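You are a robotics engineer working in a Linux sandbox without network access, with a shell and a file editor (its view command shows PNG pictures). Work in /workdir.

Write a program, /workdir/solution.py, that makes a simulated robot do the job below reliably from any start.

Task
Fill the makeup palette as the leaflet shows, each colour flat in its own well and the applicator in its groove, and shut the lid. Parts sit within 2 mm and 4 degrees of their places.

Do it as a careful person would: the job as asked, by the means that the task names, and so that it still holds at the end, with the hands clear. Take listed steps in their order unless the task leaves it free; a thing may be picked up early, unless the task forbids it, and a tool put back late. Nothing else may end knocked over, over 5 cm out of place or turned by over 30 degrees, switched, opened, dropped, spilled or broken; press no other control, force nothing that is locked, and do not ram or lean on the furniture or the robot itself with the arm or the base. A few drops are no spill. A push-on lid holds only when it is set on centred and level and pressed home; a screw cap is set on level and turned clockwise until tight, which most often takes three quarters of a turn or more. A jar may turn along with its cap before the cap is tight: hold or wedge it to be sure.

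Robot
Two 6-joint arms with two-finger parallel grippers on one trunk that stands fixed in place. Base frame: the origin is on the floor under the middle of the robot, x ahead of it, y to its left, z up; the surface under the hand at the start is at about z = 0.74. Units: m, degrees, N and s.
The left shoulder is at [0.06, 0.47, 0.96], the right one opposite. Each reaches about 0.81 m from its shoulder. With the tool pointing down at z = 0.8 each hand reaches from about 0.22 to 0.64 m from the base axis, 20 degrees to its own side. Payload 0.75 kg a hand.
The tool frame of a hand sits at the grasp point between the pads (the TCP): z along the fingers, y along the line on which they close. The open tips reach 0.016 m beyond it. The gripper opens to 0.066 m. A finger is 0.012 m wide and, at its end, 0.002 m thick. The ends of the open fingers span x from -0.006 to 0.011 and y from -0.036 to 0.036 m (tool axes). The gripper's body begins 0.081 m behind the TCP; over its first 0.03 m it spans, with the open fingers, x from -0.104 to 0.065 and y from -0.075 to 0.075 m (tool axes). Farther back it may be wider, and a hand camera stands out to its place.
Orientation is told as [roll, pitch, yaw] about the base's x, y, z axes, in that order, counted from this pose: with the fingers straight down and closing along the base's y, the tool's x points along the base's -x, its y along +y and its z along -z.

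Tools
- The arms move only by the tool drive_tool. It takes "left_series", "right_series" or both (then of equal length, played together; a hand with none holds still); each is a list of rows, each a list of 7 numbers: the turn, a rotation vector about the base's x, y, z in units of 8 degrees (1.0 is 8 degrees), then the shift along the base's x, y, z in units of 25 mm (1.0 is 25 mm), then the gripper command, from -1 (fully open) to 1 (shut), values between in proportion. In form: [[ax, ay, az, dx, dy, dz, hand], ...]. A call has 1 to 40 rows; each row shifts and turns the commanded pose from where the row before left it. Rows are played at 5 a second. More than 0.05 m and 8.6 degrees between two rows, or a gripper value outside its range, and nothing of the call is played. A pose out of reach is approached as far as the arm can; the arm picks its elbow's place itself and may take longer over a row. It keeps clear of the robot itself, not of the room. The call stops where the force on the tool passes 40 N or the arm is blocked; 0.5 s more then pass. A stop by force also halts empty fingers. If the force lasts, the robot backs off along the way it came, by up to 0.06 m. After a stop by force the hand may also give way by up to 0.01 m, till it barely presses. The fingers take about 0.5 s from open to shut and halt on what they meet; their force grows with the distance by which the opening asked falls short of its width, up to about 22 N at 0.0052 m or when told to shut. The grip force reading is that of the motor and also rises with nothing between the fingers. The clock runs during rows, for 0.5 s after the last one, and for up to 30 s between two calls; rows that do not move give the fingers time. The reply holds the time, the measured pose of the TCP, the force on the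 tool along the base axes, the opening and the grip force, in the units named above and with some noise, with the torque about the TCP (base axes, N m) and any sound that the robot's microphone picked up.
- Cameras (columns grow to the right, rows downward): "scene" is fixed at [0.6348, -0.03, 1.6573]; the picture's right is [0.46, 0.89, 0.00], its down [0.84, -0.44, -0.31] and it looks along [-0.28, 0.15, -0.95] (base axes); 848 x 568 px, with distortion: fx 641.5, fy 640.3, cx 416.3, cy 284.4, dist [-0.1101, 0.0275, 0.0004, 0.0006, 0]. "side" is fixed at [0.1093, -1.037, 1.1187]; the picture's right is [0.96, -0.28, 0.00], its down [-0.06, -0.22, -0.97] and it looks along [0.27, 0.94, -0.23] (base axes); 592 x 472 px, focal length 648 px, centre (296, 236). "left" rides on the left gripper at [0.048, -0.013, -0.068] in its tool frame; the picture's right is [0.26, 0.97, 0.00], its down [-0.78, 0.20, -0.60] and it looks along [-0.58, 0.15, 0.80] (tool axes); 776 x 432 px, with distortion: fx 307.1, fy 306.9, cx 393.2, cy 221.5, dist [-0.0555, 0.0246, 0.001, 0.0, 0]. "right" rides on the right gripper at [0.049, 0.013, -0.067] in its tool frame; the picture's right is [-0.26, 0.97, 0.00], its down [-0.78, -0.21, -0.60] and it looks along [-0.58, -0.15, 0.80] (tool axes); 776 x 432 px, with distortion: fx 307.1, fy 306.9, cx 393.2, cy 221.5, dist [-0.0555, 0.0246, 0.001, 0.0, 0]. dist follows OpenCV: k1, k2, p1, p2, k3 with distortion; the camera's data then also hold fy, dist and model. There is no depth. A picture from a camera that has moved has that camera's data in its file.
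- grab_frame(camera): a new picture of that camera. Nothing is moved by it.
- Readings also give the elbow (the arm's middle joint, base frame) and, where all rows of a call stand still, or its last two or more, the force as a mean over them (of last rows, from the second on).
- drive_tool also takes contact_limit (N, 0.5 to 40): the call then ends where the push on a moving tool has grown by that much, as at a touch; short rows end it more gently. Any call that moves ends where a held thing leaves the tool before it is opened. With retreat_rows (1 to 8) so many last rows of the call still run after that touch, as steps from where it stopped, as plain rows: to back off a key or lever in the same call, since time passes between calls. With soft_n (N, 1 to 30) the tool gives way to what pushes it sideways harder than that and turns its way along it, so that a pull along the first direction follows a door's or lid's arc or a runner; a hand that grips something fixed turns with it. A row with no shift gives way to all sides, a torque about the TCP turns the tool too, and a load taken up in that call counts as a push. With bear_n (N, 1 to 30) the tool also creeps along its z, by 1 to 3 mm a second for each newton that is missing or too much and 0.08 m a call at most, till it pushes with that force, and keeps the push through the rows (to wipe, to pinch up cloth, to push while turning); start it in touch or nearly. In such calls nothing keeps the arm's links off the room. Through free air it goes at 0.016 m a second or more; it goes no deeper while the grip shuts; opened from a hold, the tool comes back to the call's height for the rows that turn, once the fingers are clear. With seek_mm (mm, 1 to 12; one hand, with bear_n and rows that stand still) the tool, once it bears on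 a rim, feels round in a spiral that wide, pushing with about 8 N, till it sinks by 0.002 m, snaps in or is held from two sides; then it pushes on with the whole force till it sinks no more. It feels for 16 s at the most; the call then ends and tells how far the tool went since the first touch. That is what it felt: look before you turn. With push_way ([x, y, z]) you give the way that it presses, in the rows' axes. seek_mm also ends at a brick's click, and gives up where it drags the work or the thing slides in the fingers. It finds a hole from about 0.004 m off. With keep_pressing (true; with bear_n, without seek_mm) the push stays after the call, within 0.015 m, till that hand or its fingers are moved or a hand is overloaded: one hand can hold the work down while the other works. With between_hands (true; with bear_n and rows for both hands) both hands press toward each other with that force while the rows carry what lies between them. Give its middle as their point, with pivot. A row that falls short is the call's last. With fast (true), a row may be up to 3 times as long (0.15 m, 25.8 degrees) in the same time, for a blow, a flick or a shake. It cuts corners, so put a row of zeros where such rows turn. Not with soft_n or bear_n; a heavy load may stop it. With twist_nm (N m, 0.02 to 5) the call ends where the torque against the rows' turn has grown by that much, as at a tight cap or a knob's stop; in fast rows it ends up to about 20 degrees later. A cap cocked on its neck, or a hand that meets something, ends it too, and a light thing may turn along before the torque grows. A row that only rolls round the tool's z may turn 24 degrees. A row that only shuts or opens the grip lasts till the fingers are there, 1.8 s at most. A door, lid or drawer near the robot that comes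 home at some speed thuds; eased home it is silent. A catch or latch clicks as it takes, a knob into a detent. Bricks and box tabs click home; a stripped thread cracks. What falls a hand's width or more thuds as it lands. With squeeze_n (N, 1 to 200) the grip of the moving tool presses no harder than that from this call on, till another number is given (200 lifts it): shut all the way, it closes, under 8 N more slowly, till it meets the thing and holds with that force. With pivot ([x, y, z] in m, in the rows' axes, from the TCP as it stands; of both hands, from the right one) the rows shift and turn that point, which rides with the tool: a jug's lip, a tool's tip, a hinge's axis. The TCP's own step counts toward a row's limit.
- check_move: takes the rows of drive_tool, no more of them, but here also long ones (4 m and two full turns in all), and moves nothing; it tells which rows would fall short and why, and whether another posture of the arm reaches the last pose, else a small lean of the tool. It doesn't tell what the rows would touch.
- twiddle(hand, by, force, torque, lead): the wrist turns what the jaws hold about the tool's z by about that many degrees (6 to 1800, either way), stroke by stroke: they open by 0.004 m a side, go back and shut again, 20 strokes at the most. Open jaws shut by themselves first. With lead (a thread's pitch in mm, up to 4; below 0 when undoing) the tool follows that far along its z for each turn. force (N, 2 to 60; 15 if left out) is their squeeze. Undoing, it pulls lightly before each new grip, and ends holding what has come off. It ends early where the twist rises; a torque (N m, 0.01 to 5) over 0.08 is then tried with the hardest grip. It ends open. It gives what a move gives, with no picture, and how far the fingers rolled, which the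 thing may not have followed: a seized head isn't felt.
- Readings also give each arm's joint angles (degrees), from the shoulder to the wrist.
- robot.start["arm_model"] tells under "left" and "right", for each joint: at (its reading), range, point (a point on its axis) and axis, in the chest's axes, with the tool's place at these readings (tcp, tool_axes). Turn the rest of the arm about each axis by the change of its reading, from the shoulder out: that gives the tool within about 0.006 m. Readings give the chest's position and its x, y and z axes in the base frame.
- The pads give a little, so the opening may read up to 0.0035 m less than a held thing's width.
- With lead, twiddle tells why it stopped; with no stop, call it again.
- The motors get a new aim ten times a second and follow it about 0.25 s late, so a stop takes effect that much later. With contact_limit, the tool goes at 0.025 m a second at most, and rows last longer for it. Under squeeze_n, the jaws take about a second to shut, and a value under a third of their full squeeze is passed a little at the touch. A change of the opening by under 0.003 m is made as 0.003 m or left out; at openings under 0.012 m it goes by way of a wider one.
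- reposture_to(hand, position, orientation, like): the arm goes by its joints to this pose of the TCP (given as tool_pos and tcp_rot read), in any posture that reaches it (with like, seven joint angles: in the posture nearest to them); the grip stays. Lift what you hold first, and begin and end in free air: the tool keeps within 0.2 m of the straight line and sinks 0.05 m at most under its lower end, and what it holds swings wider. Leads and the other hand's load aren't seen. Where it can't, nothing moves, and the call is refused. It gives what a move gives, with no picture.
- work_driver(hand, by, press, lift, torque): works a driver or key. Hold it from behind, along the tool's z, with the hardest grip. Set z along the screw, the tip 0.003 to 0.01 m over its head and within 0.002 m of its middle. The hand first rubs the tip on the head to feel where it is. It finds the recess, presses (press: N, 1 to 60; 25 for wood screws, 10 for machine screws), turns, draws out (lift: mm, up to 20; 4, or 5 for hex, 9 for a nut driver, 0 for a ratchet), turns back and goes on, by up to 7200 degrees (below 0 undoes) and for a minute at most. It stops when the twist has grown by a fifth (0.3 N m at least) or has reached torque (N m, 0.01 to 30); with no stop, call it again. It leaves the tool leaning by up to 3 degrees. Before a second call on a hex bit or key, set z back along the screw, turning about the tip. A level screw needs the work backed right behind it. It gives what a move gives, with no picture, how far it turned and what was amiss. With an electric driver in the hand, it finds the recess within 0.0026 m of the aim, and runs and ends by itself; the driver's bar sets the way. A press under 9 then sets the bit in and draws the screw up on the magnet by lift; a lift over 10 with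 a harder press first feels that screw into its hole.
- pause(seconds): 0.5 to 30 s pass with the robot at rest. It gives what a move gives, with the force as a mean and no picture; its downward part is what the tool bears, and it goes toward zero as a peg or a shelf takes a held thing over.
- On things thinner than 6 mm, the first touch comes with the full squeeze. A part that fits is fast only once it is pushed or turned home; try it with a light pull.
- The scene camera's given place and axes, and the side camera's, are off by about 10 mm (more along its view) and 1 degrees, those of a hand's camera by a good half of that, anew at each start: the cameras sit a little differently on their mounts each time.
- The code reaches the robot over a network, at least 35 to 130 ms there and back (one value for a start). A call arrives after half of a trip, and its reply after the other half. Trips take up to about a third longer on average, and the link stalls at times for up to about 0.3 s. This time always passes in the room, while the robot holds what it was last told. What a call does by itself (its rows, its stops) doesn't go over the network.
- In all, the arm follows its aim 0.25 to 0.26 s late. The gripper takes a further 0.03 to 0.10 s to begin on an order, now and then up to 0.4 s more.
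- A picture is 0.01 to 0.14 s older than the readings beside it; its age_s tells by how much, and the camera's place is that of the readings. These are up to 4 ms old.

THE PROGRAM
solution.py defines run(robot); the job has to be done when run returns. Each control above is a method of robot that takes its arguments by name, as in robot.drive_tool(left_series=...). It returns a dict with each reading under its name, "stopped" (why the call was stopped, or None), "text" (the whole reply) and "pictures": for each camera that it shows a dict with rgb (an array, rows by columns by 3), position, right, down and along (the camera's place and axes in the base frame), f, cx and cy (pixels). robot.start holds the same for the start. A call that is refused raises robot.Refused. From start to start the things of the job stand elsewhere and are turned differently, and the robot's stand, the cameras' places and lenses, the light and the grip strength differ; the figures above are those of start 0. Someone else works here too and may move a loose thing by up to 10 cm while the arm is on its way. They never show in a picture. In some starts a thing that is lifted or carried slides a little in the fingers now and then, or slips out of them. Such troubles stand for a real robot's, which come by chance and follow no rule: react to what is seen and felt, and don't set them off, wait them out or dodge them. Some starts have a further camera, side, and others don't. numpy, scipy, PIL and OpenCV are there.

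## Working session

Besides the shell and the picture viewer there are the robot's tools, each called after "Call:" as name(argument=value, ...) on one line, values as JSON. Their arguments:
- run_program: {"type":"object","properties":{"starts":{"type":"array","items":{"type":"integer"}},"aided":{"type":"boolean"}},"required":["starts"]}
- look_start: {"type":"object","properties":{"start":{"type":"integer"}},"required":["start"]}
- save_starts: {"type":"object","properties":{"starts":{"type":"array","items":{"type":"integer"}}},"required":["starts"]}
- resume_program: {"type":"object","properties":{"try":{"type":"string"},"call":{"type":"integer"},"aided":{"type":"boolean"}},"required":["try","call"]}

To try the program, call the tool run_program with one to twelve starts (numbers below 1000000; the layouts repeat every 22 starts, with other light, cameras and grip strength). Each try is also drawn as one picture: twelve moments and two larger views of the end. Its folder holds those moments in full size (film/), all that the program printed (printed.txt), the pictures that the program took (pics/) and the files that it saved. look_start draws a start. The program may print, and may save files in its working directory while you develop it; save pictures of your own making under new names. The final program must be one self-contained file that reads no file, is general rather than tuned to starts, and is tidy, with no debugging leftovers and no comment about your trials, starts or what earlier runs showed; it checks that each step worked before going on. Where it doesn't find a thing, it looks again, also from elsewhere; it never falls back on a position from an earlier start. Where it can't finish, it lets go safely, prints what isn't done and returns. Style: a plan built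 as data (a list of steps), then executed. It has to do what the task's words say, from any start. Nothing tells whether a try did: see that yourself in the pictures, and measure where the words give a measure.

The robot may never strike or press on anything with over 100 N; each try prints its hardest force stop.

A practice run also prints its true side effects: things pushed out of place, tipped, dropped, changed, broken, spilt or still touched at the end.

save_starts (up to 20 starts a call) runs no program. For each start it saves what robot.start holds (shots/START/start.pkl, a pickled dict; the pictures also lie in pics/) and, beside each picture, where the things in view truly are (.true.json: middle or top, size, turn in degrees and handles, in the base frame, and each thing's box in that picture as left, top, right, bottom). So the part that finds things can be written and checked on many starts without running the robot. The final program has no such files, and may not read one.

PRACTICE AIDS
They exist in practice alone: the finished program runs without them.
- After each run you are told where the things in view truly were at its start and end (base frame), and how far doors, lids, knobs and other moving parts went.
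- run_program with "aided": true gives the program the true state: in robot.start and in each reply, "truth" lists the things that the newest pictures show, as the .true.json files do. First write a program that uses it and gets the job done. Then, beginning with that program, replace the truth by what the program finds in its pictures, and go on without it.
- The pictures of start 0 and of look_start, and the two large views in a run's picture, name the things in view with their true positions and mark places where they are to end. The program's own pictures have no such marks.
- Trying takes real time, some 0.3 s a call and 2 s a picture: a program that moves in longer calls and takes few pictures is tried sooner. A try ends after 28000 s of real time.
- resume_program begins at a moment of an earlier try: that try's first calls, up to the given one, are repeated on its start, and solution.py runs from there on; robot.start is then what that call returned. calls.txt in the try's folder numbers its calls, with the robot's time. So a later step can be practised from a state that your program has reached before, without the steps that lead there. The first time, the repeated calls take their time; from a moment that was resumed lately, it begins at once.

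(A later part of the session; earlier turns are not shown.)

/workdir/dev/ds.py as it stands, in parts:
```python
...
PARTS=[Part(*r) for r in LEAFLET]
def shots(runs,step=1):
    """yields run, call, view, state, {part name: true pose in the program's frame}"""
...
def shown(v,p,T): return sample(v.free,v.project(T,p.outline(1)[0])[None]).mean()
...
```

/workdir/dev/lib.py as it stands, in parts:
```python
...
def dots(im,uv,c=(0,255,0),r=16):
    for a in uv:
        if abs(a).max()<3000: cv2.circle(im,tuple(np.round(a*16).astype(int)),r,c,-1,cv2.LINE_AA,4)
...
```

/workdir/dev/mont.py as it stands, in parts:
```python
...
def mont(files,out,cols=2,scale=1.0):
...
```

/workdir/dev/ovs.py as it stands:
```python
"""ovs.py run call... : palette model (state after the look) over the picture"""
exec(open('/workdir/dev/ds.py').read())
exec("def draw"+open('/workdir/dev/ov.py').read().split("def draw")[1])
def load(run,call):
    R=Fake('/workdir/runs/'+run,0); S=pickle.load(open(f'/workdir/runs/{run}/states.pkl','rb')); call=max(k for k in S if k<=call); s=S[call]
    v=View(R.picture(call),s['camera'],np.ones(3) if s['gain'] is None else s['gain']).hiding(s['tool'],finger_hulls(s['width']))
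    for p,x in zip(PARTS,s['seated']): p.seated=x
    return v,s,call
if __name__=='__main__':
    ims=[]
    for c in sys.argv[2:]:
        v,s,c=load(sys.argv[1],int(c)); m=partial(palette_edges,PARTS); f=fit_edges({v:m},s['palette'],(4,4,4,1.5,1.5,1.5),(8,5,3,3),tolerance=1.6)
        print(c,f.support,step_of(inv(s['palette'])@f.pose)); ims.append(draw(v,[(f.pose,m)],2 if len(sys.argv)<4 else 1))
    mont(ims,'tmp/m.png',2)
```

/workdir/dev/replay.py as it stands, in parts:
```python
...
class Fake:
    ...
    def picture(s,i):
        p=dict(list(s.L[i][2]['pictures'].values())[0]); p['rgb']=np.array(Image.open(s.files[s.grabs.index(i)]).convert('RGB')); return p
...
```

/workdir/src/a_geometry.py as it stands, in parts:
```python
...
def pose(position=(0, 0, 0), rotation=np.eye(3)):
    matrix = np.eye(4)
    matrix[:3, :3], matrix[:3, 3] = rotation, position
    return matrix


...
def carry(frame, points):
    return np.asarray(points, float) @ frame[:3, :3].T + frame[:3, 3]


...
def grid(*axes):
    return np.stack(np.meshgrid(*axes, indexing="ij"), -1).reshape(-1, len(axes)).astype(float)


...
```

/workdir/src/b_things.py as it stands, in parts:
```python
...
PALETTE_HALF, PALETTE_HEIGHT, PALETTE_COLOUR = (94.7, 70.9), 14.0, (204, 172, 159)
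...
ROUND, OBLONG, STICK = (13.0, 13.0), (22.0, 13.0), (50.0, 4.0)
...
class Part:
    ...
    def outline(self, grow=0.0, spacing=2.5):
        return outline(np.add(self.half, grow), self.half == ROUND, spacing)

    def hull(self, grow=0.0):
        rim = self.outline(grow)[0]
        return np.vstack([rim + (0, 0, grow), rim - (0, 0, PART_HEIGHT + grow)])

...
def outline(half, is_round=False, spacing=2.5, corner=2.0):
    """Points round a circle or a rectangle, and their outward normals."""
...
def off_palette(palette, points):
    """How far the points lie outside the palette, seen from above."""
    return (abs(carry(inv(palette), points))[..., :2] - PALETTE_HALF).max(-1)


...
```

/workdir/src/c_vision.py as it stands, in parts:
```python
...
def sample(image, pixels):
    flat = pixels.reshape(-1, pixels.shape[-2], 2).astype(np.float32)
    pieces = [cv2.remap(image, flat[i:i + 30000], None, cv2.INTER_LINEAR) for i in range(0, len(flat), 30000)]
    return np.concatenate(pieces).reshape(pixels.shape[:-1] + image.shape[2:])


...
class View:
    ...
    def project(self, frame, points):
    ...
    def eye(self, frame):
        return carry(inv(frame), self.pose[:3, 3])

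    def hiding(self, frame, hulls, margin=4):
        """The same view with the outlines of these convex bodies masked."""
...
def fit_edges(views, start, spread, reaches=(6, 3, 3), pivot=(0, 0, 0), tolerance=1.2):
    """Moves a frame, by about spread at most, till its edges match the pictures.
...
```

```bash
cd /workdir; sed -n 270,530p src/g_job.py
```

```text
            part.tried.pop()
        raise Mishap(f"the {part.name} doesn't stay in one place")

    def take(self, part, stance):
        """Grips the part by its upper half, or as low as it gets on the palette, and lifts it."""
        arm, point, before = stance.arm, grip_point(stance), part.pose
        arm.go_straight(hand_pose(stance, before[:3, 3] + 8 * UP), 8)
        self.sight.see_part(self.sight.shoot(arm), part, first=False)
        if apart(part.pose, before) > 8:
            raise Mishap(f"the {part.name} has moved")
        top, width = part.pose[:3, 3], part.width_across(part.pose, stance.heading)
        goal = top - GRIP_DEPTH * UP
        if off_palette(self.sight.palette, top) < 0:
            goal[2] = TABLE + PALETTE_HEIGHT + 0.6
        arm.open_to(width + 9)
        for last in (False, False, True):
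            missing = arm.sink(point, goal, 1.4, top[2] - goal[2] - 1)
            if last or (abs(missing[2]) < 1.3 and norm(missing[:2]) < 2.2):
                break
            dbg('again', missing)
            arm.go_straight(hand_pose(stance, top + 6 * UP), 8)
        arm.relax()
        if carry(arm.tool, point)[2] > top[2] - 1.2:
            raise Mishap(f"the fingers don't get round the {part.name}")
        arm.open_to(0)
        dbg('grip', missing, 'now', goal - carry(arm.tool, point), 'width', round(arm.width, 1))
        quarter = 0 if part.half == ROUND else 90 * round(wrap(yaw_of(part.pose) - stance.heading) / 90)
        held = inv(arm.tool) @ pose(top, rot_z(stance.heading + quarter))
        held[1, 3] = 0
        self.load, part.pose, part.not_at = Load(part, stance, held, part.pose), None, []
        self.check_grip()
        arm.rise_to(TRAVEL_LEVEL)
        self.check_grip()

    def check_grip(self):
        part, stance, held, _ = self.load
        if not -4.5 < stance.arm.width - 2 * part.half[int(abs(held[1, 1]) > 0.7)] < 1.5:
            raise Mishap(f"the {part.name} is not squarely between the fingers")

    def poised(self, stance, target, height):
        """The tool pose, as near to the stance as can be, that holds the load level at this height over the target."""
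        frame = self.load.part.twin(target, yaw_of(hand_pose(stance, UP) @ self.load.held))
        return pose(height * UP) @ frame @ inv(self.load.held)

    def release(self, arm):
        self.load = None
        arm.open_to(arm.width + 7)
        arm.rise_to(TRAVEL_LEVEL)

    def set_down(self, stance, target):
        """Lays the load on the table or back on its rails."""
        arm, part, held = stance.arm, self.load.part, self.load.held
        self.travel(arm, self.poised(stance, target, TRAVEL_LEVEL + 3 - target[2, 3]))
        self.check_grip()
        arm.go_straight(self.poised(stance, target, 8), 7)
        missing = arm.sink(held[:3, 3], target[:3, 3] + UP, 2.0, 2)
        rest = arm.press(held[:3, 3], target[2, 3] - 1)
        dbg('set down', missing, round(rest - target[2, 3], 1))
        self.release(arm)
        part.pose = target

    def look_at_load(self):
        """Looks where the load sits in the fingers and where the palette lies."""
        self.check_grip()
        part, stance, held, _ = self.load
        shot = self.sight.shoot(stance.arm)
        self.load = self.load._replace(held=self.sight.see_held(shot, part, held))
        self.sight.see_palette(shot, [carry(self.load.held, part.hull(1))])

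    def insert(self, part, stance):
        """Lowers the load into its well and lets go only once it has entered."""
        arm = stance.arm
        self.travel(arm, self.poised(stance, self.sight.palette @ part.seat, WELL_DEPTH + 22))
        self.look_at_load()
        for _ in range(4):
            arm.go_straight(self.poised(stance, self.sight.palette @ part.seat, WELL_DEPTH + 6), 6)
            self.look_at_load()
            base, brim = carry(self.load.held, -PART_HEIGHT * UP), (self.sight.palette @ part.well)[:3, 3]
            depth = min(carry(arm.tool, grip_point(stance))[2] - carry(arm.tool, base)[2], WELL_DEPTH)
            missing = arm.sink(base, brim - 0.8 * UP, 0.8, 1.6)
            entered = brim[2] - arm.press(base, brim[2] - depth + 0.3)
            dbg('at release: free', round(depth, 1), 'missing', missing, 'entered', round(entered, 1))
            dbg('truth', part)
            if entered > min(2.0, depth - 1.2):
                return self.release(arm)
        raise Mishap(f"the {part.name} doesn't go into its well")

    def examine(self, part, stance=None):
        """Looks at the well from two places and tells whether the part lies flat in it."""
        seat = self.sight.palette @ part.seat
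        over, sights = seat[:3, 3] + 30 * UP, carry(seat, part.outline(2)[0])
        if stance is None:
            stance = self.hover(stances(self.arms, ALL_ROUND, (18, 34)), [over], sights)
        stance.arm.open_to(50)
        views = [self.sight.palette_view(self.sight.shoot(stance.arm), part)]
        asides = np.array([(-45, 0, 10), (-30, 35, 10), (-30, -35, 10), (35, 0, 25), (0, 0, 55)])
        self.hover([stance], over + asides @ rot_z(stance.heading).T, sights)
        views.append(self.sight.palette_view(self.sight.shoot(stance.arm), part))
        lie = lie_of(part, views)
        dbg('truth', part)
        if lie is not None and sits_flat(part, lie):
            part.seated, part.pose = lie, None
        else:
            part.pose = None if lie is None else levelled(self.sight.palette @ lie, (self.sight.palette @ lie)[2, 3])
        return part.seated is not None

    def inspect(self):
        """Looks over the filled palette, and more closely at any part that doesn't show in its well."""
        view = self.survey()
        view.pose, doubtful = inv(self.sight.palette) @ view.pose, []
        for part in self.parts:
            if part.seated is not None:
                fit = fit_edges({view: partial(part_edges, part)}, part.seated, (2, 2, 0.1, 0.1, 0.1, 1), (3, 2))
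                dbg('inspect', part.name, round(fit.support, 2), round(apart(fit.pose, part.seated), 1), shows(view, part, fit), level=2)
                if not shows(view, part, fit) or apart(fit.pose, part.seated) > 4:
                    doubtful.append(part)
        for part in self.parts:
            if part in doubtful:
                dbg('doubtful', part.name)
                part.seated, part.pose = None, self.sight.palette @ part.seat
            self.fill(part)

    # ---- the lid

    def best_hook(self):
        """The easiest stance for hooking the open lid, and where along its edge; fingers that lie along it are best."""
        palette, room, best = self.sight.palette, Room(self.sight.table), (np.inf,)
        for stance, along in product(stances(self.arms, ALL_ROUND, range(10, 81, 10)), range(-70, 71, 35)):
            crossing = hand_pose(stance, UP)[:3, 2] @ lid_frame(palette, LID_OPEN)[:3, 2]
            cost = (crossing / 0.45) ** 2 + (along / 70) ** 2 + (stance.tilt / 70) ** 2
            if cost < best[0]:
                way = hook_way(palette, stance, along, (LID_OPEN, 80, LID_FALLS))
                cost += sum(room.tightness(stance, place) for place in way) / 3
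            if cost < best[0] and self.room.gaps(hand_pose(stance, way[1]))[:-1].min() > 8:
                best = cost, stance, along
        if best[0] == np.inf:
            raise Mishap("no hand reaches behind the lid")
        dbg('hook', round(best[0], 1), best[1].arm.name, best[1][1:], best[2])
        return best[1:]

    def shut_lid(self):
        """Tips the lid with the shut fingertips till it sinks by itself; the catch clicks as it takes."""
        self.locate_palette()
        stance, along = self.best_hook()
        arm, way = stance.arm, hook_way(self.sight.palette, stance, along, np.arange(LID_OPEN, LID_FALLS, -3))
        ready, behind, *arc = (hand_pose(stance, place) for place in way)
        arm.open_to(0)
        self.travel(arm, ready)
        arm.go_straight(behind, 10)
        arm.clicked = False
        arm.follow(list(map(arm.joints_for, arc)))
        arm.play(arm.rest(15))
        dbg('lid', arm.clicked, ROBOT.truth.get('palette lid', {}).get('now'))
        if not arm.clicked:
            self.press_lid()

    def press_lid(self):
        """Presses on a front corner of the lid, which tells by its height whether it is down."""
        self.survey()
        corners = carry(self.sight.palette, [(75, -56, 30), (-75, -56, 30)])
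        stance = self.hover(stances(self.arms, ALL_ROUND), corners, corners)
        arm, point = stance.arm, grip_point(stance)
        arm.open_to(0)
        arm.clicked = False
        arm.sink(point, np.r_[carry(arm.tool, point)[:2], TABLE + PALETTE_HEIGHT + 2], 4, 0)
        height = arm.press(point, TABLE + PALETTE_HEIGHT) - TABLE - PALETTE_HEIGHT
        arm.rise_to(TRAVEL_LEVEL)
        dbg('lid height', height, arm.clicked)
        if not arm.clicked and not 6 < height < 11:
            raise Mishap("the lid is not shut")

    # ---- after a mishap, and at the end

    def let_go(self):
        """Puts back what is still held, or failing that lowers it where it is, and lifts the hands off the work."""
        if self.load is not None:
            part, stance, held, source = self.load
            try:
                self.check_grip()
                stance.arm.rise_to(TRAVEL_LEVEL)
                self.set_down(stance, source)
            except Mishap:
                if stance.arm.width > part.half[1]:
                    place = carry(stance.arm.tool, held[:3, 3])
                    stance.arm.sink(held[:3, 3], np.r_[place[:2], TABLE + PART_HEIGHT], 10, 0)
                self.release(stance.arm)
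        for arm in self.arms:
            if arm not in self.parked:
                if arm.grip == 1:
                    arm.open_to(arm.width + 6)
                arm.rise_to(TRAVEL_LEVEL)

    def clear_hands(self):
        self.let_go()
        self.park(*self.arms)


def hook_way(palette, stance, along, angles):
    """The fingertips' places: clear of the open lid, behind it, and then with the fingers on it at each angle."""
    fingers, way = hand_pose(stance, UP)[:3, 2], []
    for angle in angles:
        lid = lid_frame(palette, angle)
        x, y, z = fingers @ lid[:3, :3]
        overlap = min(HOOK_DEPTH / max(y, 0.01), (PALETTE_HALF[0] + along * np.sign(x)) / max(abs(x), 0.01))
        way.append(carry(lid, (along, HOOK_DEPTH - LID_LENGTH, 4 + (max(z, 0) + 0.3) * overlap)))
        if len(way) == 1:
            behind = way[0] + 10 * lid[:3, 2]
            way = [behind - (overlap + 25) * fingers, behind, way[0]]
    return way


# ---------------------------------------------------------------- the plan

Step = namedtuple("Step", "name action essential")     # without an essential step the later ones make no sense
TRIES = 6


def make_plan(job):
    return [
        Step("find the palette and the parts", job.survey, True),
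        *(Step(f"calibrate the {arm.name} arm", partial(job.calibrate, arm), True) for arm in reversed(job.arms)),
        Step("set the scene camera right", partial(job.survey, register=True), True),
        Step("bring the palette within reach", job.bring_palette_near, False),
        *(Step(f"put the {part.name} in its place", partial(job.fill, part), False) for part in job.parts),
        Step("check that every part lies in its place", job.inspect, True),
        Step("shut the lid", job.shut_lid, True),
    ]


def carry_out(job, step):
    """Tries a step till it works, setting things straight in between, and tells whether it did."""
    for attempt in range(TRIES):
        try:
            job.let_go()
            if attempt:
                job.locate_palette()
            step.action()
            return True
        except Exception as trouble:
            dbg('MISHAP', repr(trouble) if isinstance(trouble, Mishap) else _tb.format_exc())
            print(f"{step.name}: {trouble}")
    return False


def run(robot):
    job = Job(robot)
    plan, not_done = make_plan(job), []
    for number, step in enumerate(plan):
        if not carry_out(job, step):
            not_done.append(step.name)
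            if step.essential:
                not_done += [later.name for later in plan[number + 1:]]
                break
    if not carry_out(job, Step("clear the hands", job.clear_hands, True)):
        not_done.append("clear the hands")
    print("Not done: " + "; ".join(not_done) if not_done else "The palette is filled and shut.")
```

```bash
cd /workdir; cat dev/ds.py dev/ov.py dev/pic.py; cat dev/lib.py | head -60; ls dev
```

```text
exec(open('/workdir/dev/lib.py').read())
from replay import Fake
PARTS=[Part(*r) for r in LEAFLET]
def shots(runs,step=1):
    """yields run, call, view, state, {part name: true pose in the program's frame}"""
    for run in runs:
        R=Fake('/workdir/runs/'+run,0); S=pickle.load(open(f'/workdir/runs/{run}/states.pkl','rb')); T={}
        for i,e in enumerate(R.L):
            for t in e[2].get('truth',[]) or []: T[t['name']]=t
            if i in S and S[i]['gain'] is not None and i>32 and i%step==0:
                s=S[i]; v=View(R.picture(i),s['camera'],s['gain']).hiding(s['tool'],finger_hulls(s['width']))
                M=levelled(s['palette'],754)@inv(tpose(T['makeup palette']))
                yield run,i,v,s,{p.name:M@tpose(T[tname(p)]) for p in PARTS if tname(p) in T}
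def shown(v,p,T): return sample(v.free,v.project(T,p.outline(1)[0])[None]).mean()
RUNS=['014_start0','014_start1','014_start4','012_start0','012_start2']
"""overlay(run, call): state just before the picture of `call` was used, with the present src for the vision."""
import sys; sys.path.append('/workdir/dev'); from replay import *
import cv2
from lib import *
import lib
def state(run,call):
    G=replay('/workdir/runs/'+run,call-1); R=G['R']; J=G['JOB']; cam=R.L[call][1]['camera']; pic=R.picture(call)
    truth={t['name']:t for t in R.L[call][2].get('truth',[])}
    if cam=='scene': return J,pic,truth
    arm=J.arms[cam=='right']
    return J,Shot(arm,pic,arm.inverse(stated_pose(pic)@inv(arm.stated_mount)),arm.width),truth
def draw(v,items,z=2,gamma=.8):
    im=cv2.resize(canvas(v,gamma),None,fx=z,fy=z,interpolation=cv2.INTER_CUBIC)
    for frame,model in items:
        m=model(v.eye(frame)); hits,n,st,ins=v.find_edges(frame,m,3); px=v.project(frame,m.points); miss=((px-hits)*n).sum(1)
        for p,s,i,e in zip(px,st,ins,miss):
            if i: cv2.circle(im,tuple(np.round((p*z+(z-1)/2)*16).astype(int)),24,(0,255,0) if s>0 and abs(e)<1.2 else (0,0,255) if s>0 else (255,0,0),-1,cv2.LINE_AA,4)
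    return im
"""pic.py run:call ... -> montage of the pictures of these calls"""
import sys; sys.path.append('/workdir/dev'); from replay import *; from mont import mont; import cv2
ims=[]
for a in sys.argv[1:]:
    if a.isdigit(): call=int(a)
    else: run,call=a.split(':'); call=int(call); R=Fake('/workdir/runs/'+run,0)
    call=max(i for i in R.grabs if i<=call); im=R.picture(call)['rgb'][:,:,::-1].copy(); f=520/im.shape[1]
    im=cv2.resize(im,None,fx=f,fy=f,interpolation=cv2.INTER_AREA); cv2.putText(im,f'{run}:{call}',(5,15),0,.5,(0,255,255)); ims.append(im)
mont(ims,'tmp/m.png',3)
import sys,pickle,json,glob,time,os
sys.path.append('/workdir/dev'); from mont import mont
for f in sorted(glob.glob('/workdir/src/*.py')): exec(compile(open(f).read(),f,'exec'))
np.set_printoptions(suppress=True,precision=2,linewidth=180)
def toolpose(rep,h): return pose(np.array(rep[h+'_tool_pos'])*1000,Rotation.from_euler('xyz',rep[h+'_tcp_rot'],degrees=True).as_matrix()@np.diag([-1.,1,-1]))
def data(starts=(0,12,21)):
    for s in starts:
        L=pickle.load(open(f'/workdir/runs/007_start{s}/log.pkl','rb'))
        for i,e in enumerate(L):
            if e.get('pictures'):
                j=i
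                while 'left_tool_pos' not in L[j]: j-=1
                c=list(e['pictures'])[0]
                yield s,i,c,e['tag'],e['pictures'][c],L[j],{t['name']:t for t in e['truth']}
def tname(p): return p.name if p.half==STICK else p.name+(' eyeshadow pan' if p.half==ROUND else ' pan')
def tpose(t):
    if t['name']=='makeup palette': return pose(np.array(t['centre'][:2]+[.754])*1000,rot_z(t['yaw']))@pose((0,-2,0))
    return pose(np.array(t['centre'])*1000+[0,0,4],rot_z(t.get('yaw',0)))
def canvas(v,gamma=1): return (255*np.clip(v.rgb[:,:,::-1]/255,0,1)**gamma*(.6+.4*v.free[...,None])).astype(np.uint8).copy()
def dots(im,uv,c=(0,255,0),r=16):
    for a in uv:
        if abs(a).max()<3000: cv2.circle(im,tuple(np.round(a*16).astype(int)),r,c,-1,cv2.LINE_AA,4)
def dbg(*a,level=1):
    if level<=VERBOSE: print(*a)
VERBOSE=0
base.py
colstat.py
ds.py
e1.py
e10.py
e2.py
e3.py
e4.py
e5.py
e6.py
e7.py
e8.py
e9.py
geo.py
harvest.py
harvest2.py
hook.py
kin.py
lib.py
mk.py
mont.py
ov.py
ovs.py
pic.py
replay.py
t1.py
t2.py
t3.py
t4.py
t5.py
t6.py
t7.py
t8.py
t9.py
tr.py
u1.py
u2.py
u3.py
u4.py
u5.py
u6.py
u7.py
u8.py
u9.py
v0.py
w1.py
w2.py
w3.py
w4.py
w5.py
w6.py
w7.py
w8.py
x1.py
y1.py
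y2.py
y3.py
y4.py
y5.py
y6.py
y7.py
z1.py
z2.py
```

```bash
cd /workdir; grep -v '^  ' runs/015_start0/debug.txt | grep -v TEXT | cut -c1-210 | sed -n '60,140p'
```

```text
[357] at release: free 3.9 missing [ 0.03 -0.   -0.38] entered 2.8
[357] TRUTH brown eyeshadow pan [-0.49  0.43  5.  ] tilt 0 yaw -39.0 palette [0.458, -0.008, 0.748] -91.0
[363] lie brown 1.0 76 [-0.43  0.42 -0.41 -0.74  1.13  0.  ] highest -0.1
[363] TRUTH brown eyeshadow pan [0. 0. 3.] tilt 0 yaw -40.0 palette [0.458, -0.009, 0.748] -90.0
[363] grasp black left [ 1. 26. 10.] [  1.  26. -20.] 0.2 [423.16  -9.31 757.27]
[380] grip [-0.05 -0.02 -0.03] now [-0.37 -0.48 -0.56] width 24.6
[399] at release: free 4.5 missing [ 0.07 -0.27  0.31] entered 3.2
[399] TRUTH black eyeshadow pan [-0.  0.  5.] tilt 1 yaw -30.0 palette [0.458, -0.009, 0.748] -90.0
[405] lie black 1.0 76 [-0.33  0.43 -0.43 -0.44  1.1   0.  ] highest -0.2
[405] TRUTH black eyeshadow pan [-1.  0.  3.] tilt 0 yaw -31.0 palette [0.458, -0.01, 0.748] -90.0
[405] grasp highlighter right [  1.  26. 363.] [ 1. 26.  0.] 0.8 [495.32 -63.68 757.1 ]
[425] grip [1.18 0.85 0.35] now [2.32 1.2  0.47] width 42.9
[430] moved palette [ 0.26  0.23  0.91 -1.33  0.23  0.18]
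[430] palette 0.78 206 [-0.03  1.04  0.82 -0.92  0.1   0.27]
[436] at release: free 2.8 missing [-0.13  0.79 -0.41] entered -0.5
[436] TRUTH highlighter pan [-1.  1.  7.] tilt 0 yaw -1.0 palette [0.458, -0.01, 0.748] -90.0
[438] palette 0.75 205 [ 0.17  0.22  0.02  0.16 -0.04  0.01]
[463] at release: free 2.4 missing [-0.73  0.12 -0.52] entered 0.1
[463] TRUTH highlighter pan [-1.  1.  6.] tilt 0 yaw 0.0 palette [0.458, -0.01, 0.748] -90.0
[465] palette 0.79 213 [-0.38  0.22 -0.16  0.05  0.    0.09]
[487] at release: free 2.1 missing [-0.52  0.03 -0.76] entered -2.5
[487] TRUTH highlighter pan [-2.  2.  9.] tilt 0 yaw 0.0 palette [0.458, -0.009, 0.748] -90.0
[489] palette 0.76 191 [-0.09  0.34 -0.02  0.01 -0.01  0.16]
[509] at release: free 1.8 missing [-0.44  0.29 -1.51] entered -0.9
[509] TRUTH highlighter pan [-1.  1.  7.] tilt 1 yaw 0.0 palette [0.458, -0.009, 0.748] -90.0
[509] MISHAP Mishap("the highlighter doesn't go into its well")
[528] set down [-0.54 -0.11 -0.53] 1.7
[530] grasp highlighter right [  1.  34. 363.] [ 1. 34.  1.] 1.5 [496.86 -63.37 756.92]
[545] grip [ 0.93 -0.17  0.72] now [0.66 0.51 0.49] width 42.9
[570] at release: free 3.2 missing [-0.93 -0.09 -0.42] entered 0.2
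[570] TRUTH highlighter pan [0. 1. 7.] tilt 1 yaw -1.0 palette [0.458, -0.009, 0.748] -90.0
[582] at release: free 2.9 missing [-0.15  0.83 -0.08] entered 0.7
[582] TRUTH highlighter pan [0. 1. 7.] tilt 1 yaw 0.0 palette [0.458, -0.009, 0.748] -90.0
[604] at release: free 2.9 missing [-0.68  0.11 -0.56] entered 0.1
[604] TRUTH highlighter pan [-1.  0.  7.] tilt 1 yaw -1.0 palette [0.459, -0.009, 0.748] -90.0
[619] at release: free 2.8 missing [ 0.06  0.59 -0.22] entered 0.3
[619] TRUTH highlighter pan [-1.  0.  7.] tilt 1 yaw 0.0 palette [0.459, -0.009, 0.748] -90.0
[619] MISHAP Mishap("the highlighter doesn't go into its well")
[634] set down [ 0.67 -0.6   0.42] 1.0
[636] grasp highlighter right [  1.  26. 363.] [ 1. 26.  0.] 2.4 [495.62 -63.16 757.03]
[652] grip [-0.44  0.54 -0.37] now [-0.54  0.44 -0.37] width 42.9
[657] moved palette [ 0.85  0.32  1.47 -1.97  0.13  0.53]
[657] palette 0.84 196 [ 0.79  0.84  1.79 -2.19  0.18  0.57]
[673] at release: free 3.6 missing [0.53 0.6  0.05] entered 1.1
[673] TRUTH highlighter pan [0. 0. 5.] tilt 0 yaw 0.0 palette [0.459, -0.009, 0.748] -90.0
[675] palette 0.76 204 [-0.74 -0.18 -0.82  1.28 -0.04 -0.4 ]
[693] at release: free 3.1 missing [-0.49  0.49 -0.28] entered 0.5
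[693] TRUTH highlighter pan [-1.  0.  5.] tilt 2 yaw 0.0 palette [0.459, -0.009, 0.748] -90.0
[695] palette 0.77 183 [-0.06  0.24 -0.05 -0.05 -0.01  0.18]
[706] at release: free 3.2 missing [ 0.19  0.74 -0.28] entered 0.3
[706] TRUTH highlighter pan [0. 1. 6.] tilt 4 yaw 0.0 palette [0.459, -0.008, 0.748] -90.0
[708] moved palette [-0.85  0.58  0.86 -1.09 -0.02  0.56]
[708] palette 0.83 195 [-0.8   0.72  0.84 -0.96 -0.08  0.56]
[726] at release: free 3.1 missing [-0.9   0.3  -0.07] entered 0.4
[726] TRUTH highlighter pan [-0.24  1.    6.  ] tilt 6 yaw 0.0 palette [0.461, -0.006, 0.748] -89.0
[726] MISHAP Mishap("the highlighter doesn't go into its well")
[746] set down [ 0.92 -0.3   0.32] 0.8
[748] grasp highlighter right [  1.  34. 363.] [ 1. 34.  1.] 3.4 [498.62 -61.61 757.03]
[766] grip [ 0.21 -0.06 -0.43] now [ 0.41  0.05 -0.33] width 42.9
[769] moved palette [-2.22  1.17 -1.44  1.65 -0.07  0.16]
[769] palette 0.95 248 [-2.14  0.74 -1.75  2.17 -0.09  0.1 ]
[782] at release: free 4.3 missing [ 0.15 -0.23  0.47] entered 2.2
[782] TRUTH highlighter pan [ 0.74 -0.02  5.  ] tilt 0 yaw 0.0 palette [0.461, -0.006, 0.748] -89.0
[786] moved palette [-1.85  1.08 -0.31  0.76 -0.28  0.47]
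[786] palette 0.96 236 [-1.72  1.13  0.35  0.09 -0.18  0.48]
[788] lie highlighter 1.0 132 [ 0.71 -0.06  1.16 -0.33 -0.12 -0.12] highest 1.3
[788] TRUTH highlighter pan [ 0.74 -0.02  3.  ] tilt 0 yaw 0.0 palette [0.462, -0.004, 0.748] -89.0
[788] grasp blusher right [  1.  26. 363.] [ 1. 26.  2.] 0.3 [464.5  -58.28 756.41]
[804] grip [ 0.36 -0.42  1.  ] now [-1.64 -2.22 -0.73] width 42.9
[819] at release: free 3.9 missing [-1.12 -0.33 -0.39] entered 0.3
[819] TRUTH blusher pan [-0.87  1.    7.  ] tilt 0 yaw 0.0 palette [0.462, -0.004, 0.748] -89.0
[834] at release: free 3.6 missing [ 0.01  0.46 -0.01] entered 1.3
[834] TRUTH blusher pan [0.13 0.99 5.  ] tilt 0 yaw 0.0 palette [0.462, -0.004, 0.748] -89.0
[849] at release: free 3.3 missing [-0.03  0.68 -0.33] entered 1.3
[849] TRUTH blusher pan [0.13 0.99 5.  ] tilt 0 yaw 0.0 palette [0.462, -0.004, 0.748] -89.0
[870] at release: free 3.2 missing [-0.63  0.05 -0.55] entered 0.1
[870] TRUTH blusher pan [-0.76  0.01  6.  ] tilt 0 yaw -1.0 palette [0.462, -0.004, 0.748] -88.0
[870] MISHAP Mishap("the blusher doesn't go into its well")
[883] set down [ 0.45  1.11 -0.27] 1.3
[885] grasp blusher right [ 1. 34. 93.] [ 1. 34. 92.] 0.8 [464.55 -58.48 756.88]
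[905] grip [-0.13  0.04  0.16] now [-1.37  0.13  0.33] width 24.8
```

```bash
cd /workdir; python3 dev/ovs.py 015_start0 430 && python3 -c "
import cv2; im=cv2.imread('/workdir/tmp/m.png'); print(im.shape); cv2.imwrite('/workdir/tmp/m.png', im[:, :im.shape[1]//2])"
```

```text
430 0.7323943661971831 [ 0.23  0.32  1.07 -1.29  0.07  0.29]
(864, 3104, 3)
```

View /workdir/tmp/m.png

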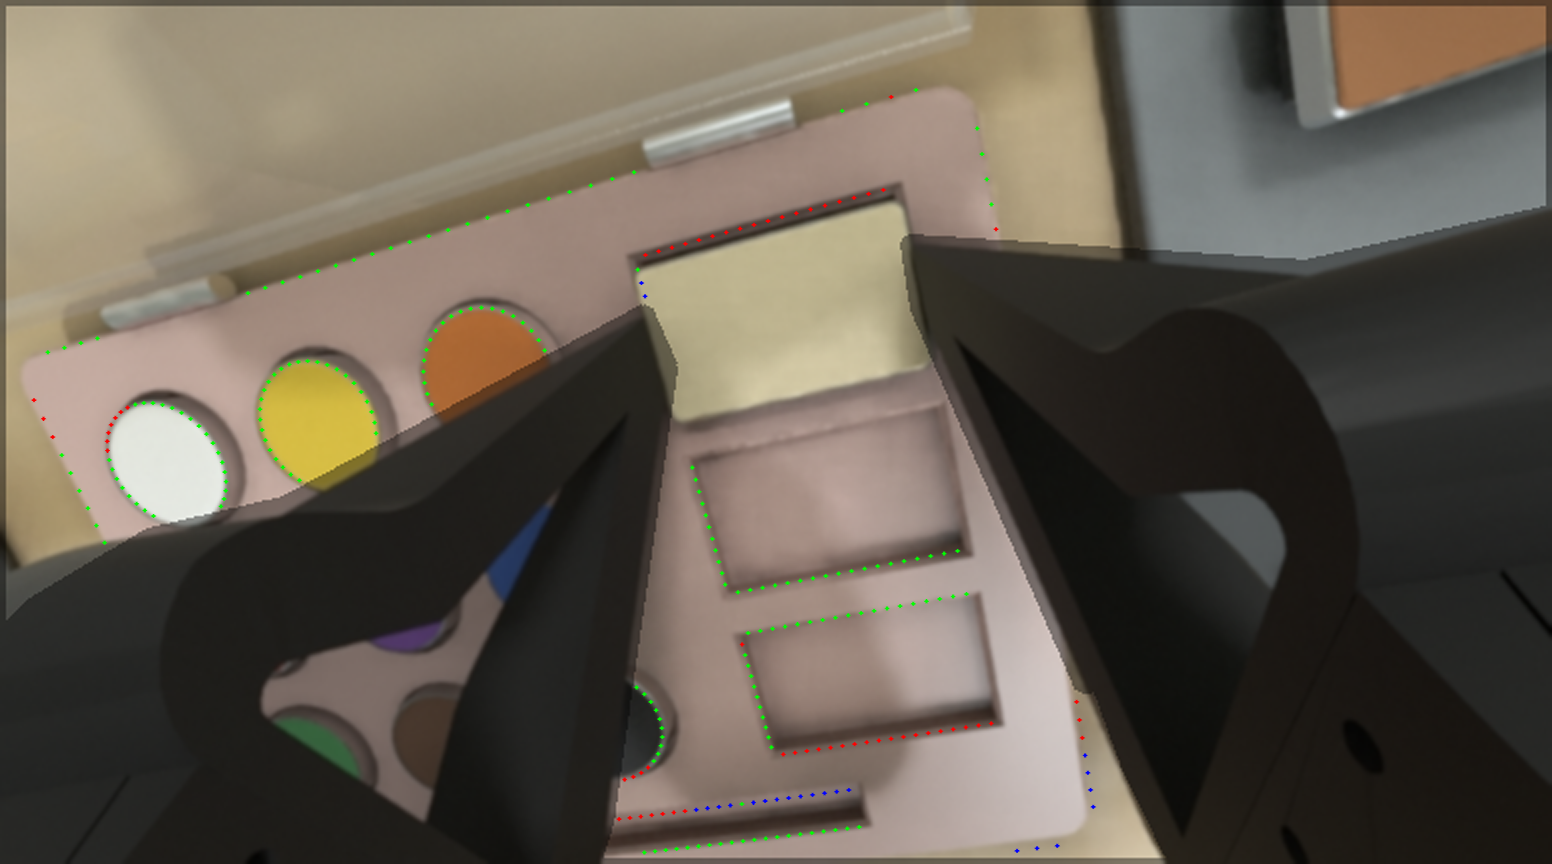

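```bash
cd /workdir; cat > dev/a1.py <<'EOF'
"""apparent size of each part: fit with z free, and compare with the true height (camera pose from the run)"""
exec(open('/workdir/dev/ds.py').read())
import collections
res=collections.defaultdict(list)
for run,i,v,s,T in shots(['015_start0','015_start1','015_start4','015_start15','014_start0','014_start1'],1):
    for p in PARTS:
        if p.name not in T or p.half==STICK: continue
        t=T[p.name]; d=norm((v.pose-t)[:3,3])
        if d>150 or shown(v,p,t)<0.8 or not (abs(t[2,3]-764)<0.6 or abs(t[2,3]-757)<0.6): continue
        f=fit_edges({v:partial(part_edges,p)},t,(5,5,8,.3,.3,3),(8,5,3,3))
        if f.support<0.85: continue
        e=v.pose[2,3]; res[p.name,run,int(round(t[2,3]))].append((e-f.pose[2,3])/(e-round(t[2,3]))-1)
pickle.dump(dict(res),open('tmp/a1.pkl','wb'))
runs=sorted({k[1] for k in res})
for lvl in (764,757):
  print(lvl,runs)
  for p in PARTS:
    print(f'{p.name:12}',*[f'{100*np.median(res[p.name,r,lvl]):6.1f}({len(res[p.name,r,lvl]):2})' if res.get((p.name,r,lvl)) else ' '*10 for r in runs])
EOF
time python3 dev/a1.py
```

```text
764 ['014_start0', '014_start1', '015_start0', '015_start1', '015_start15', '015_start4']
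white          -0.6(38)   -0.6(50)    0.5( 2)   -0.5( 2)   -0.8( 3)    0.7( 2)
yellow         -0.1(27)    0.0(28)   -0.4( 3)   -0.4( 2)    0.3( 2)   -1.0( 4)
orange         -0.2(36)   -0.1(31)   -0.4( 2)   -0.6( 2)   -0.1( 2)   -0.8( 6)
red             0.1(22)   -0.0(23)   -0.0( 2)   -0.3( 2)    0.2( 8)   -0.6( 2)
purple          0.5(28)    0.6(47)    0.4( 4)    0.3( 8)    0.4( 5)    0.1( 3)
blue            0.2(24)    0.3(36)    0.5( 4)   -0.2( 5)   -0.1( 3)   -0.2( 3)
green           0.2(38)    0.4(38)    0.1( 6)    0.0( 6)    0.5(12)   -0.2( 2)
brown           0.3(22)    0.4(22)    0.4( 6)    0.1( 4)    0.0( 4)   -0.3( 7)
black           0.5(49)    0.6(56)    0.5( 6)    0.3( 6)    0.2(10)   -0.2(10)
highlighter    -0.8(19)   -0.5(23)   -1.3( 8)   -1.0( 2)   -1.5( 3)   -0.7( 2)
blusher        -0.8(21)   -0.7(20)   -0.7(12)   -0.8( 3)   -1.0( 2)   -1.1( 2)
bronzer        -0.1(18)    0.3(21)   -0.9(11)   -0.7( 4)   -0.9( 2)   -0.8( 2)
applicator                                                                    
757 ['014_start0', '014_start1', '015_start0', '015_start1', '015_start15', '015_start4']
white                                -0.5(13)    1.8( 8)   -2.4(16)   -1.7(14)
yellow                               -0.1(12)   -0.0(23)    0.3(29)   -0.0(11)
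orange                               -0.1(17)    0.1(23)    0.1(17)   -0.2(13)
red                                   0.1(15)    0.1( 9)    0.7(28)    0.1(11)
purple                                0.1(20)    0.1(28)    0.0(32)    0.0(25)
blue                                 -0.6(28)   -0.2(31)   -0.9(28)   -0.7(21)
green                                -0.3( 7)   -0.1( 9)   -0.6(23)   -0.2(12)
brown                                 0.9(10)    0.6(27)    0.4(28)    0.1(19)
black                                 1.1(14)    0.4(15)    0.1(19)    0.3(11)
highlighter                          -1.1( 6)   -1.0( 2)   -0.5( 7)   -0.9( 2)
blusher                              -0.6(11)   -0.5( 2)    0.1( 8)   -0.8( 2)
bronzer                               0.3( 2)    0.2( 8)   -0.6( 7)   -0.2( 1)
applicator                                                                    
real	0m32.898s
user	0m30.364s
sys	0m1.252s
```

```bash
cd /workdir; awk -F'[][]' '$2>=405 && $2<=464' runs/015_start0/debug.txt | grep -v TEXT | cut -c1-260
```

```text
  [405] palette fit 0.96 229
  [405] palette 0.96 229 [-0.08  0.3  -0.17 -0.37 -0.03 -0.03]
[405] lie black 1.0 76 [-0.33  0.43 -0.43 -0.44  1.1   0.  ] highest -0.2
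[405] TRUTH black eyeshadow pan [-1.  0.  3.] tilt 0 yaw -31.0 palette [0.458, -0.01, 0.748] -90.0
[405] grasp highlighter right [  1.  26. 363.] [ 1. 26.  0.] 0.8 [495.32 -63.68 757.1 ]
  [411] part highlighter 1.0 found [-0.15  1.57  1.85] lean 0.1 residual [-0.14 -0.03  1.73  0.08  0.8   0.01] z 764.1
  [413] part highlighter 1.0 found [-0.14 -0.06  1.14] lean 0.1 residual [-0.07 -0.01  1.1  -0.19  1.09  0.04] z 764.2
  [414] sink [ 1.13  1.32 -7.07] [ 0.28  0.61  0.45 -0.07 -0.06  0.14]
  [415] sink [ 0.21 -1.06 -6.57] [ 0.22  0.66 -0.14 -0.41 -0.04  0.44]
  [416] sink [ 0.23 -0.49 -4.57] [-0.24  0.55 -0.11 -0.23 -0.05  0.5 ]
  [417] sink [ 0.22  0.67 -4.36] [-0.31  0.64 -0.11 -0.25 -0.36  0.38]
  [418] sink [-0.97  0.35 -3.28] [ 0.1   0.53 -0.04  0.3  -0.33 -0.33]
  [419] sink [ 0.17 -0.51 -2.55] [ 0.22  0.57  0.05 -0.68 -0.3   0.57]
  [420] sink [ 0.3  -0.29 -1.26] [-0.21  0.52  0.05 -0.69 -0.28  0.64]
  [421] sink [ 0.1  -0.3  -1.35] [-0.29  0.64  0.02 -0.73 -0.3   0.7 ]
  [422] sink [-0.35 -0.66 -1.16] [-0.32  0.68  0.06 -0.51 -0.28  0.65]
  [423] sink [1.18 0.85 0.35] [-0.31  0.72  0.6  -0.67 -0.35  0.57]
[425] grip [1.18 0.85 0.35] now [2.32 1.2  0.47] width 42.9
  [428] held [(1.0, 46, array([-0.08, -0.08,  0.64,  0.03,  0.02,  0.05])), (0.98, 45, array([-0.04, -0.02,  1.41, -1.06,  0.03,  0.  ]))]
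  [428] palette fit 0.9 264
  [428] palette 0.9 264 [ 0.33 -0.74 -0.13  0.08  0.16 -0.11]
  [430] held [(1.0, 46, array([-0.02, -0.13,  0.62,  0.04,  0.05, -0.12])), (0.96, 44, array([ 0.  , -0.42,  5.02, 12.04,  0.06, -0.25]))]
  [430] palette fit 0.78 205
  [430] palette fit 0.78 206
[430] moved palette [ 0.26  0.23  0.91 -1.33  0.23  0.18]
[430] palette 0.78 206 [-0.03  1.04  0.82 -0.92  0.1   0.27]
  [430] sink [ 2.39  1.83 -2.25] [ 0.25  0.64  0.41 -0.18 -0.2   0.32]
  [431] sink [-1.09 -1.98 -3.59] [-0.2   0.47  0.15  0.01  0.   -0.27]
  [432] sink [-0.13  0.79 -0.41] [-0.26  0.52  0.31  0.51  0.49 -0.33]
  [432] press 2.07
  [433] press 3.23
  [434] press 2.74
[436] at release: free 2.8 missing [-0.13  0.79 -0.41] entered -0.5
[436] TRUTH highlighter pan [-1.  1.  7.] tilt 0 yaw -1.0 palette [0.458, -0.01, 0.748] -90.0
  [438] held [(0.98, 45, array([-0.07,  0.22,  0.35,  0.04,  0.09, -0.14])), (1.0, 46, array([-0.1 , -0.11,  1.89, 12.63,  0.09, -0.14]))]
  [438] palette fit 0.76 206
  [438] palette fit 0.75 205
[438] palette 0.75 205 [ 0.17  0.22  0.02  0.16 -0.04  0.01]
  [438] sink [-0.66 -1.95 -8.17] [-0.28 -0.8  -0.42  0.19  0.3  -0.4 ]
  [439] sink [ 0.15 -0.47 -7.24] [-0.32  0.53  0.32  0.19  0.05 -0.25]
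  [440] sink [ 0.21  0.04 -7.23] [-0.38  0.77 -0.51  0.11 -0.1  -0.15]
  [441] sink [-0.4  -0.26 -5.94] [-0.36  0.79 -0.44  0.11 -0.08 -0.13]
  [442] sink [-0.66 -0.63 -4.85] [-0.39  0.76 -0.39  0.27  0.03 -0.31]
  [443] sink [ 0.19  0.95 -2.44] [-0.27  0.75  0.2  -0.05  0.08 -0.07]
  [444] sink [-0.15  0.87 -2.64] [ 0.16  0.81 -0.65  0.06  0.11 -0.15]
  [445] sink [-0.46  0.36 -2.05] [ 0.25  0.73 -0.52  0.04  0.05 -0.13]
  [446] sink [-0.61 -0.25 -2.15] [ 0.32  0.83 -0.55  0.11  0.17 -0.2 ]
  [447] sink [-0.47  0.58 -1.45] [ 0.38  0.9   0.15  0.09  0.13 -0.  ]
  [448] sink [-0.51  0.22 -1.35] [ 0.36  0.95 -0.58  0.26  0.08 -0.08]
  [449] sink [-0.61  0.11 -1.35] [ 0.39  1.03 -0.56  0.25  0.06 -0.06]
  [450] sink [-0.61  0.11 -1.35] [ 0.49  1.13 -0.56  0.25  0.06 -0.06]
  [451] sink [-0.64 -0.05 -1.35] [ 0.55  1.2  -0.54  0.4   0.04 -0.31]
  [452] sink [-0.69 -0.21 -1.51] [ 0.54  1.01  0.16  0.21 -0.76 -0.42]
  [453] sink [-0.6  -0.21 -1.21] [ 0.56  1.08  0.87  0.22 -0.66 -0.36]
  [454] sink [-0.65 -0.2  -1.02] [ 0.65  1.21  0.76  0.36 -0.49 -0.42]
  [455] sink [-0.75  0.02 -0.82] [ 0.75  1.27  0.82  0.4  -0.52 -0.36]
  [456] sink [-0.78  0.09 -0.62] [ 0.8   1.25  0.95  0.62 -0.57 -0.38]
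  [457] sink [-0.68  0.19 -0.62] [ 0.84  1.28  0.99  0.63 -0.55 -0.4 ]
  [458] sink [-0.68  0.19 -0.62] [ 0.94  1.3   1.02  0.63 -0.55 -0.4 ]
  [459] sink [-0.73  0.12 -0.52] [ 1.01  1.4   1.06  0.78 -0.47 -0.56]
  [459] press 1.84
  [460] press 1.84
  [461] press 1.85
[463] at release: free 2.4 missing [-0.73  0.12 -0.52] entered 0.1
[463] TRUTH highlighter pan [-1.  1.  6.] tilt 0 yaw 0.0 palette [0.458, -0.01, 0.748] -90.0
```

```bash
cd /workdir; cat > dev/a2.py <<'EOF'
"""a2.py run:call ... x0 x1 y0 y1 : rectified onto the palette's top, with the nominal outlines"""
exec(open('/workdir/dev/ovs.py').read().split("if __name__")[0])
x0,x1,y0,y1=map(float,sys.argv[-4:]); k=760/(x1-x0); ims=[]
for a in sys.argv[1:-4]:
    run,c=a.split(':'); v,s,c=load(run,int(c)); m=partial(palette_edges,PARTS)
    f=fit_edges({v:m},s['palette'],(4,4,4,1.5,1.5,1.5),(8,5,3,3),tolerance=1.6)
    X,Y=np.meshgrid(np.arange(x0,x1,1/k),np.arange(y1,y0,-1/k)); P=np.stack([X,Y,0*X],-1)
    raw=Fake('/workdir/runs/'+run,0).picture(c)['rgb']
    im=cv2.remap(np.ascontiguousarray(raw[:,:,::-1]),v.project(f.pose,P).astype(np.float32),None,cv2.INTER_CUBIC)
    im=(255*np.clip(im/np.percentile(im,97),0,1)).astype(np.uint8)
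    def put(pts,c): dots(im,np.c_[(pts[:,0]-x0)*k,(y1-pts[:,1])*k],c,14)
    for p in PARTS: put(carry(p.well,p.outline(0,3)[0]),(0,255,0))
    put(outline(PALETTE_HALF,spacing=4,corner=8)[0],(255,0,0))
    cv2.putText(im,f'{a} eye {np.round(v.eye(f.pose))} s{f.support:.2f}',(5,15),0,.5,(0,255,255)); ims.append(im)
mont(ims,'tmp/m.png',2)
EOF
python3 dev/a2.py 015_start0:430 015_start0:405 015_start0:769 015_start4:30 20 100 -45 35
```

```text
(no output)
```

View /workdir/tmp/m.png

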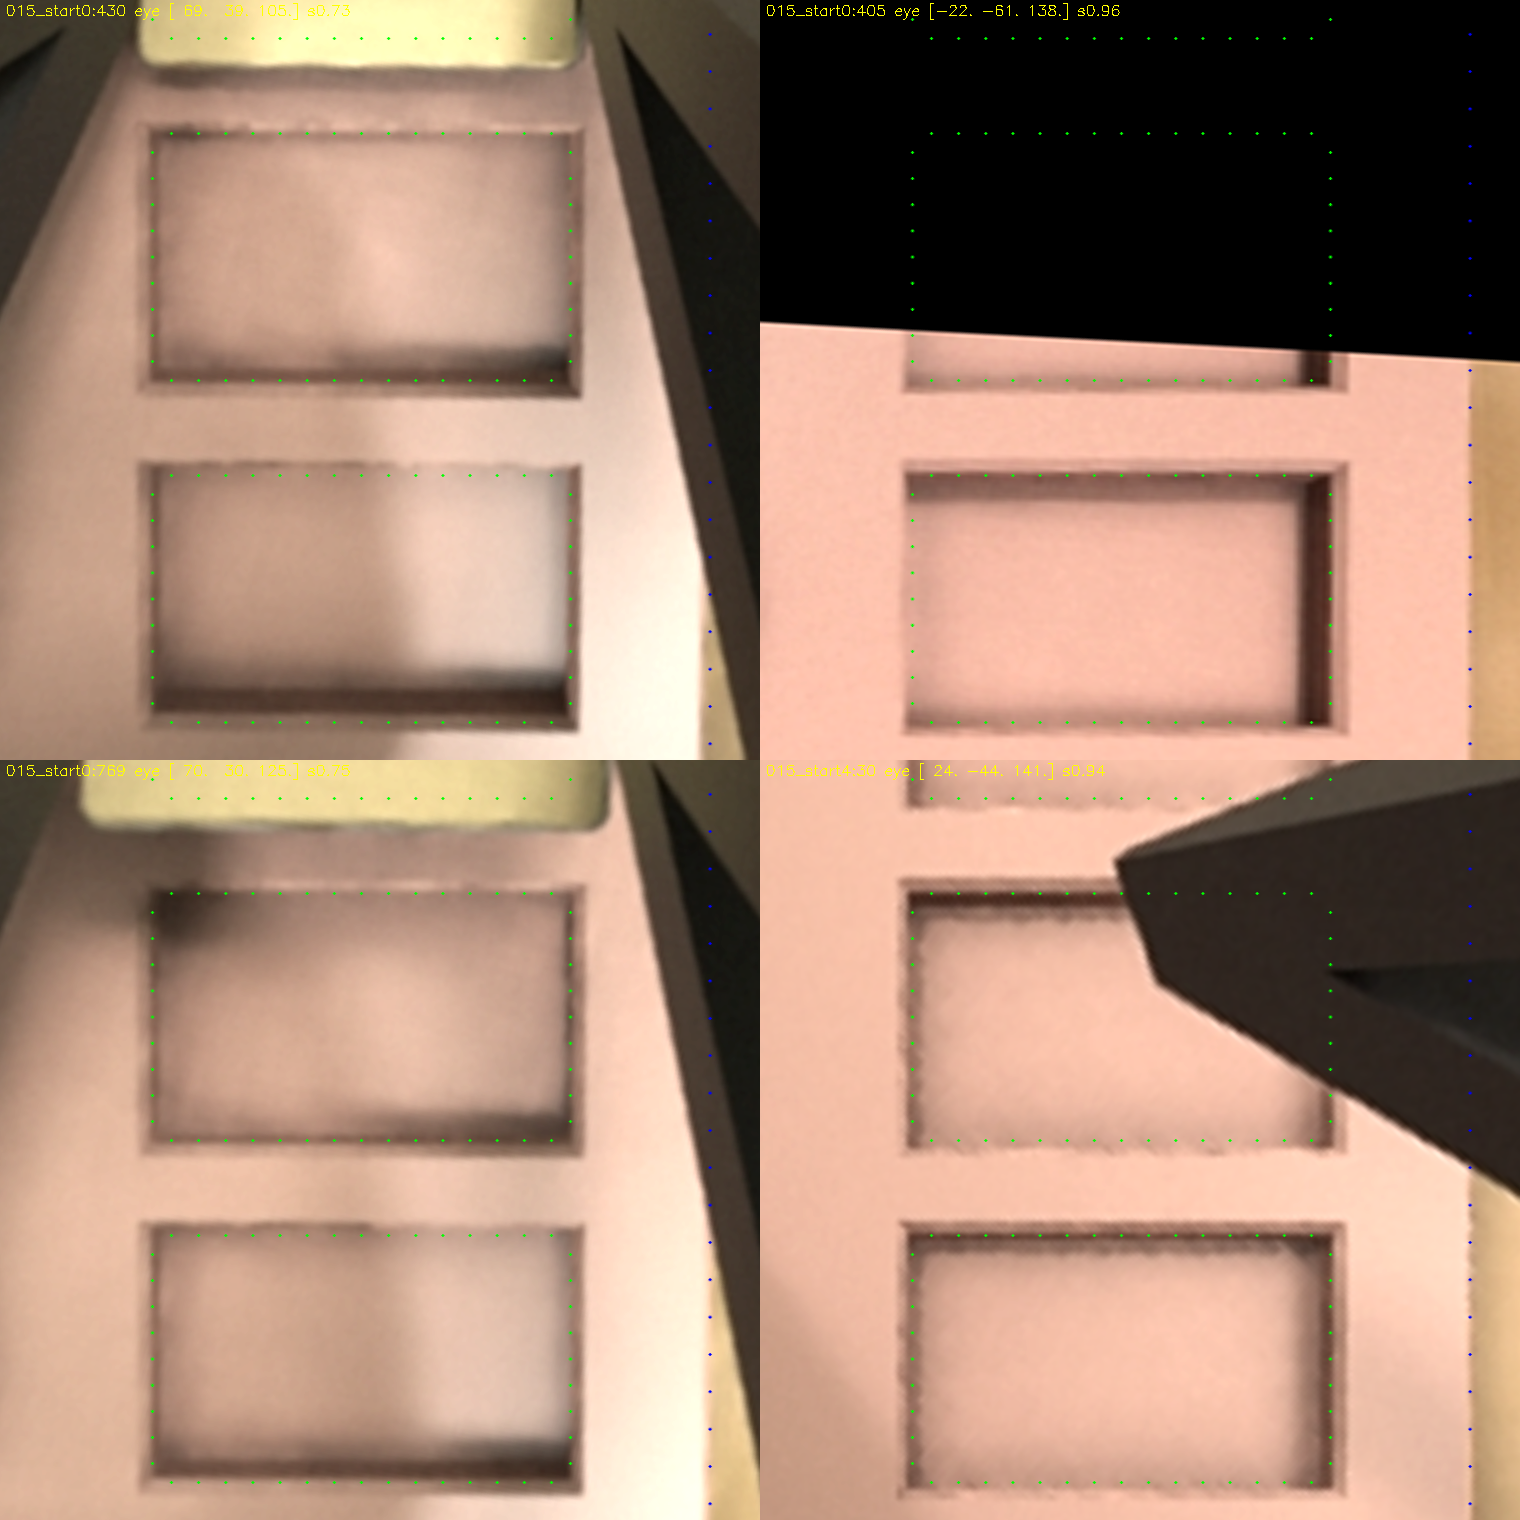

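```bash
cd /workdir; cat > dev/a3.py <<'EOF'
"""cache palette views with masks"""
exec(open('/workdir/dev/ds.py').read())
out=[]
for run,i,v,s,T in shots(['015_start0','015_start1','015_start4','015_start15','014_start0'],1):
    pal=s['palette']; eye=v.eye(pal)
    if max(abs(eye[:2])-PALETTE_HALF)>60 or eye[2]>190: continue
    hid=[carry(T[p.name],p.hull(2.5)) for p,x in zip(PARTS,s['seated']) if x is None and p.name in T and off_palette(pal,T[p.name][:3,3])<10]
    v=v.hiding(np.eye(4),hid)
    if sample(v.free,v.project(pal,grid(np.linspace(-90,90,9),np.linspace(-70,70,7),[0]))[None]).mean()<.3: continue
    v.rgb=v.rgb.astype(np.float16); v.free=v.free.astype(np.uint8)
    if run[:3]=='015' and i%2 or i%4==0: out.append((run,i,v.__dict__,s))
pickle.dump(out,open('tmp/a3.pkl','wb')); print(len(out))
EOF
time python3 dev/a3.py; ls -la tmp/a3.pkl; free -g | head -2; df -h /workdir | tail -1
```

```text
273
-rw-r--r-- 1 agent agent 640911821 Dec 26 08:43 tmp/a3.pkl
               total        used        free      shared  buff/cache   available
Mem:               3           0           2           0           1           3
/dev/vda        252G  3.7G   78G   5% /
real	0m20.496s
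user	0m17.720s
sys	0m2.589s
```

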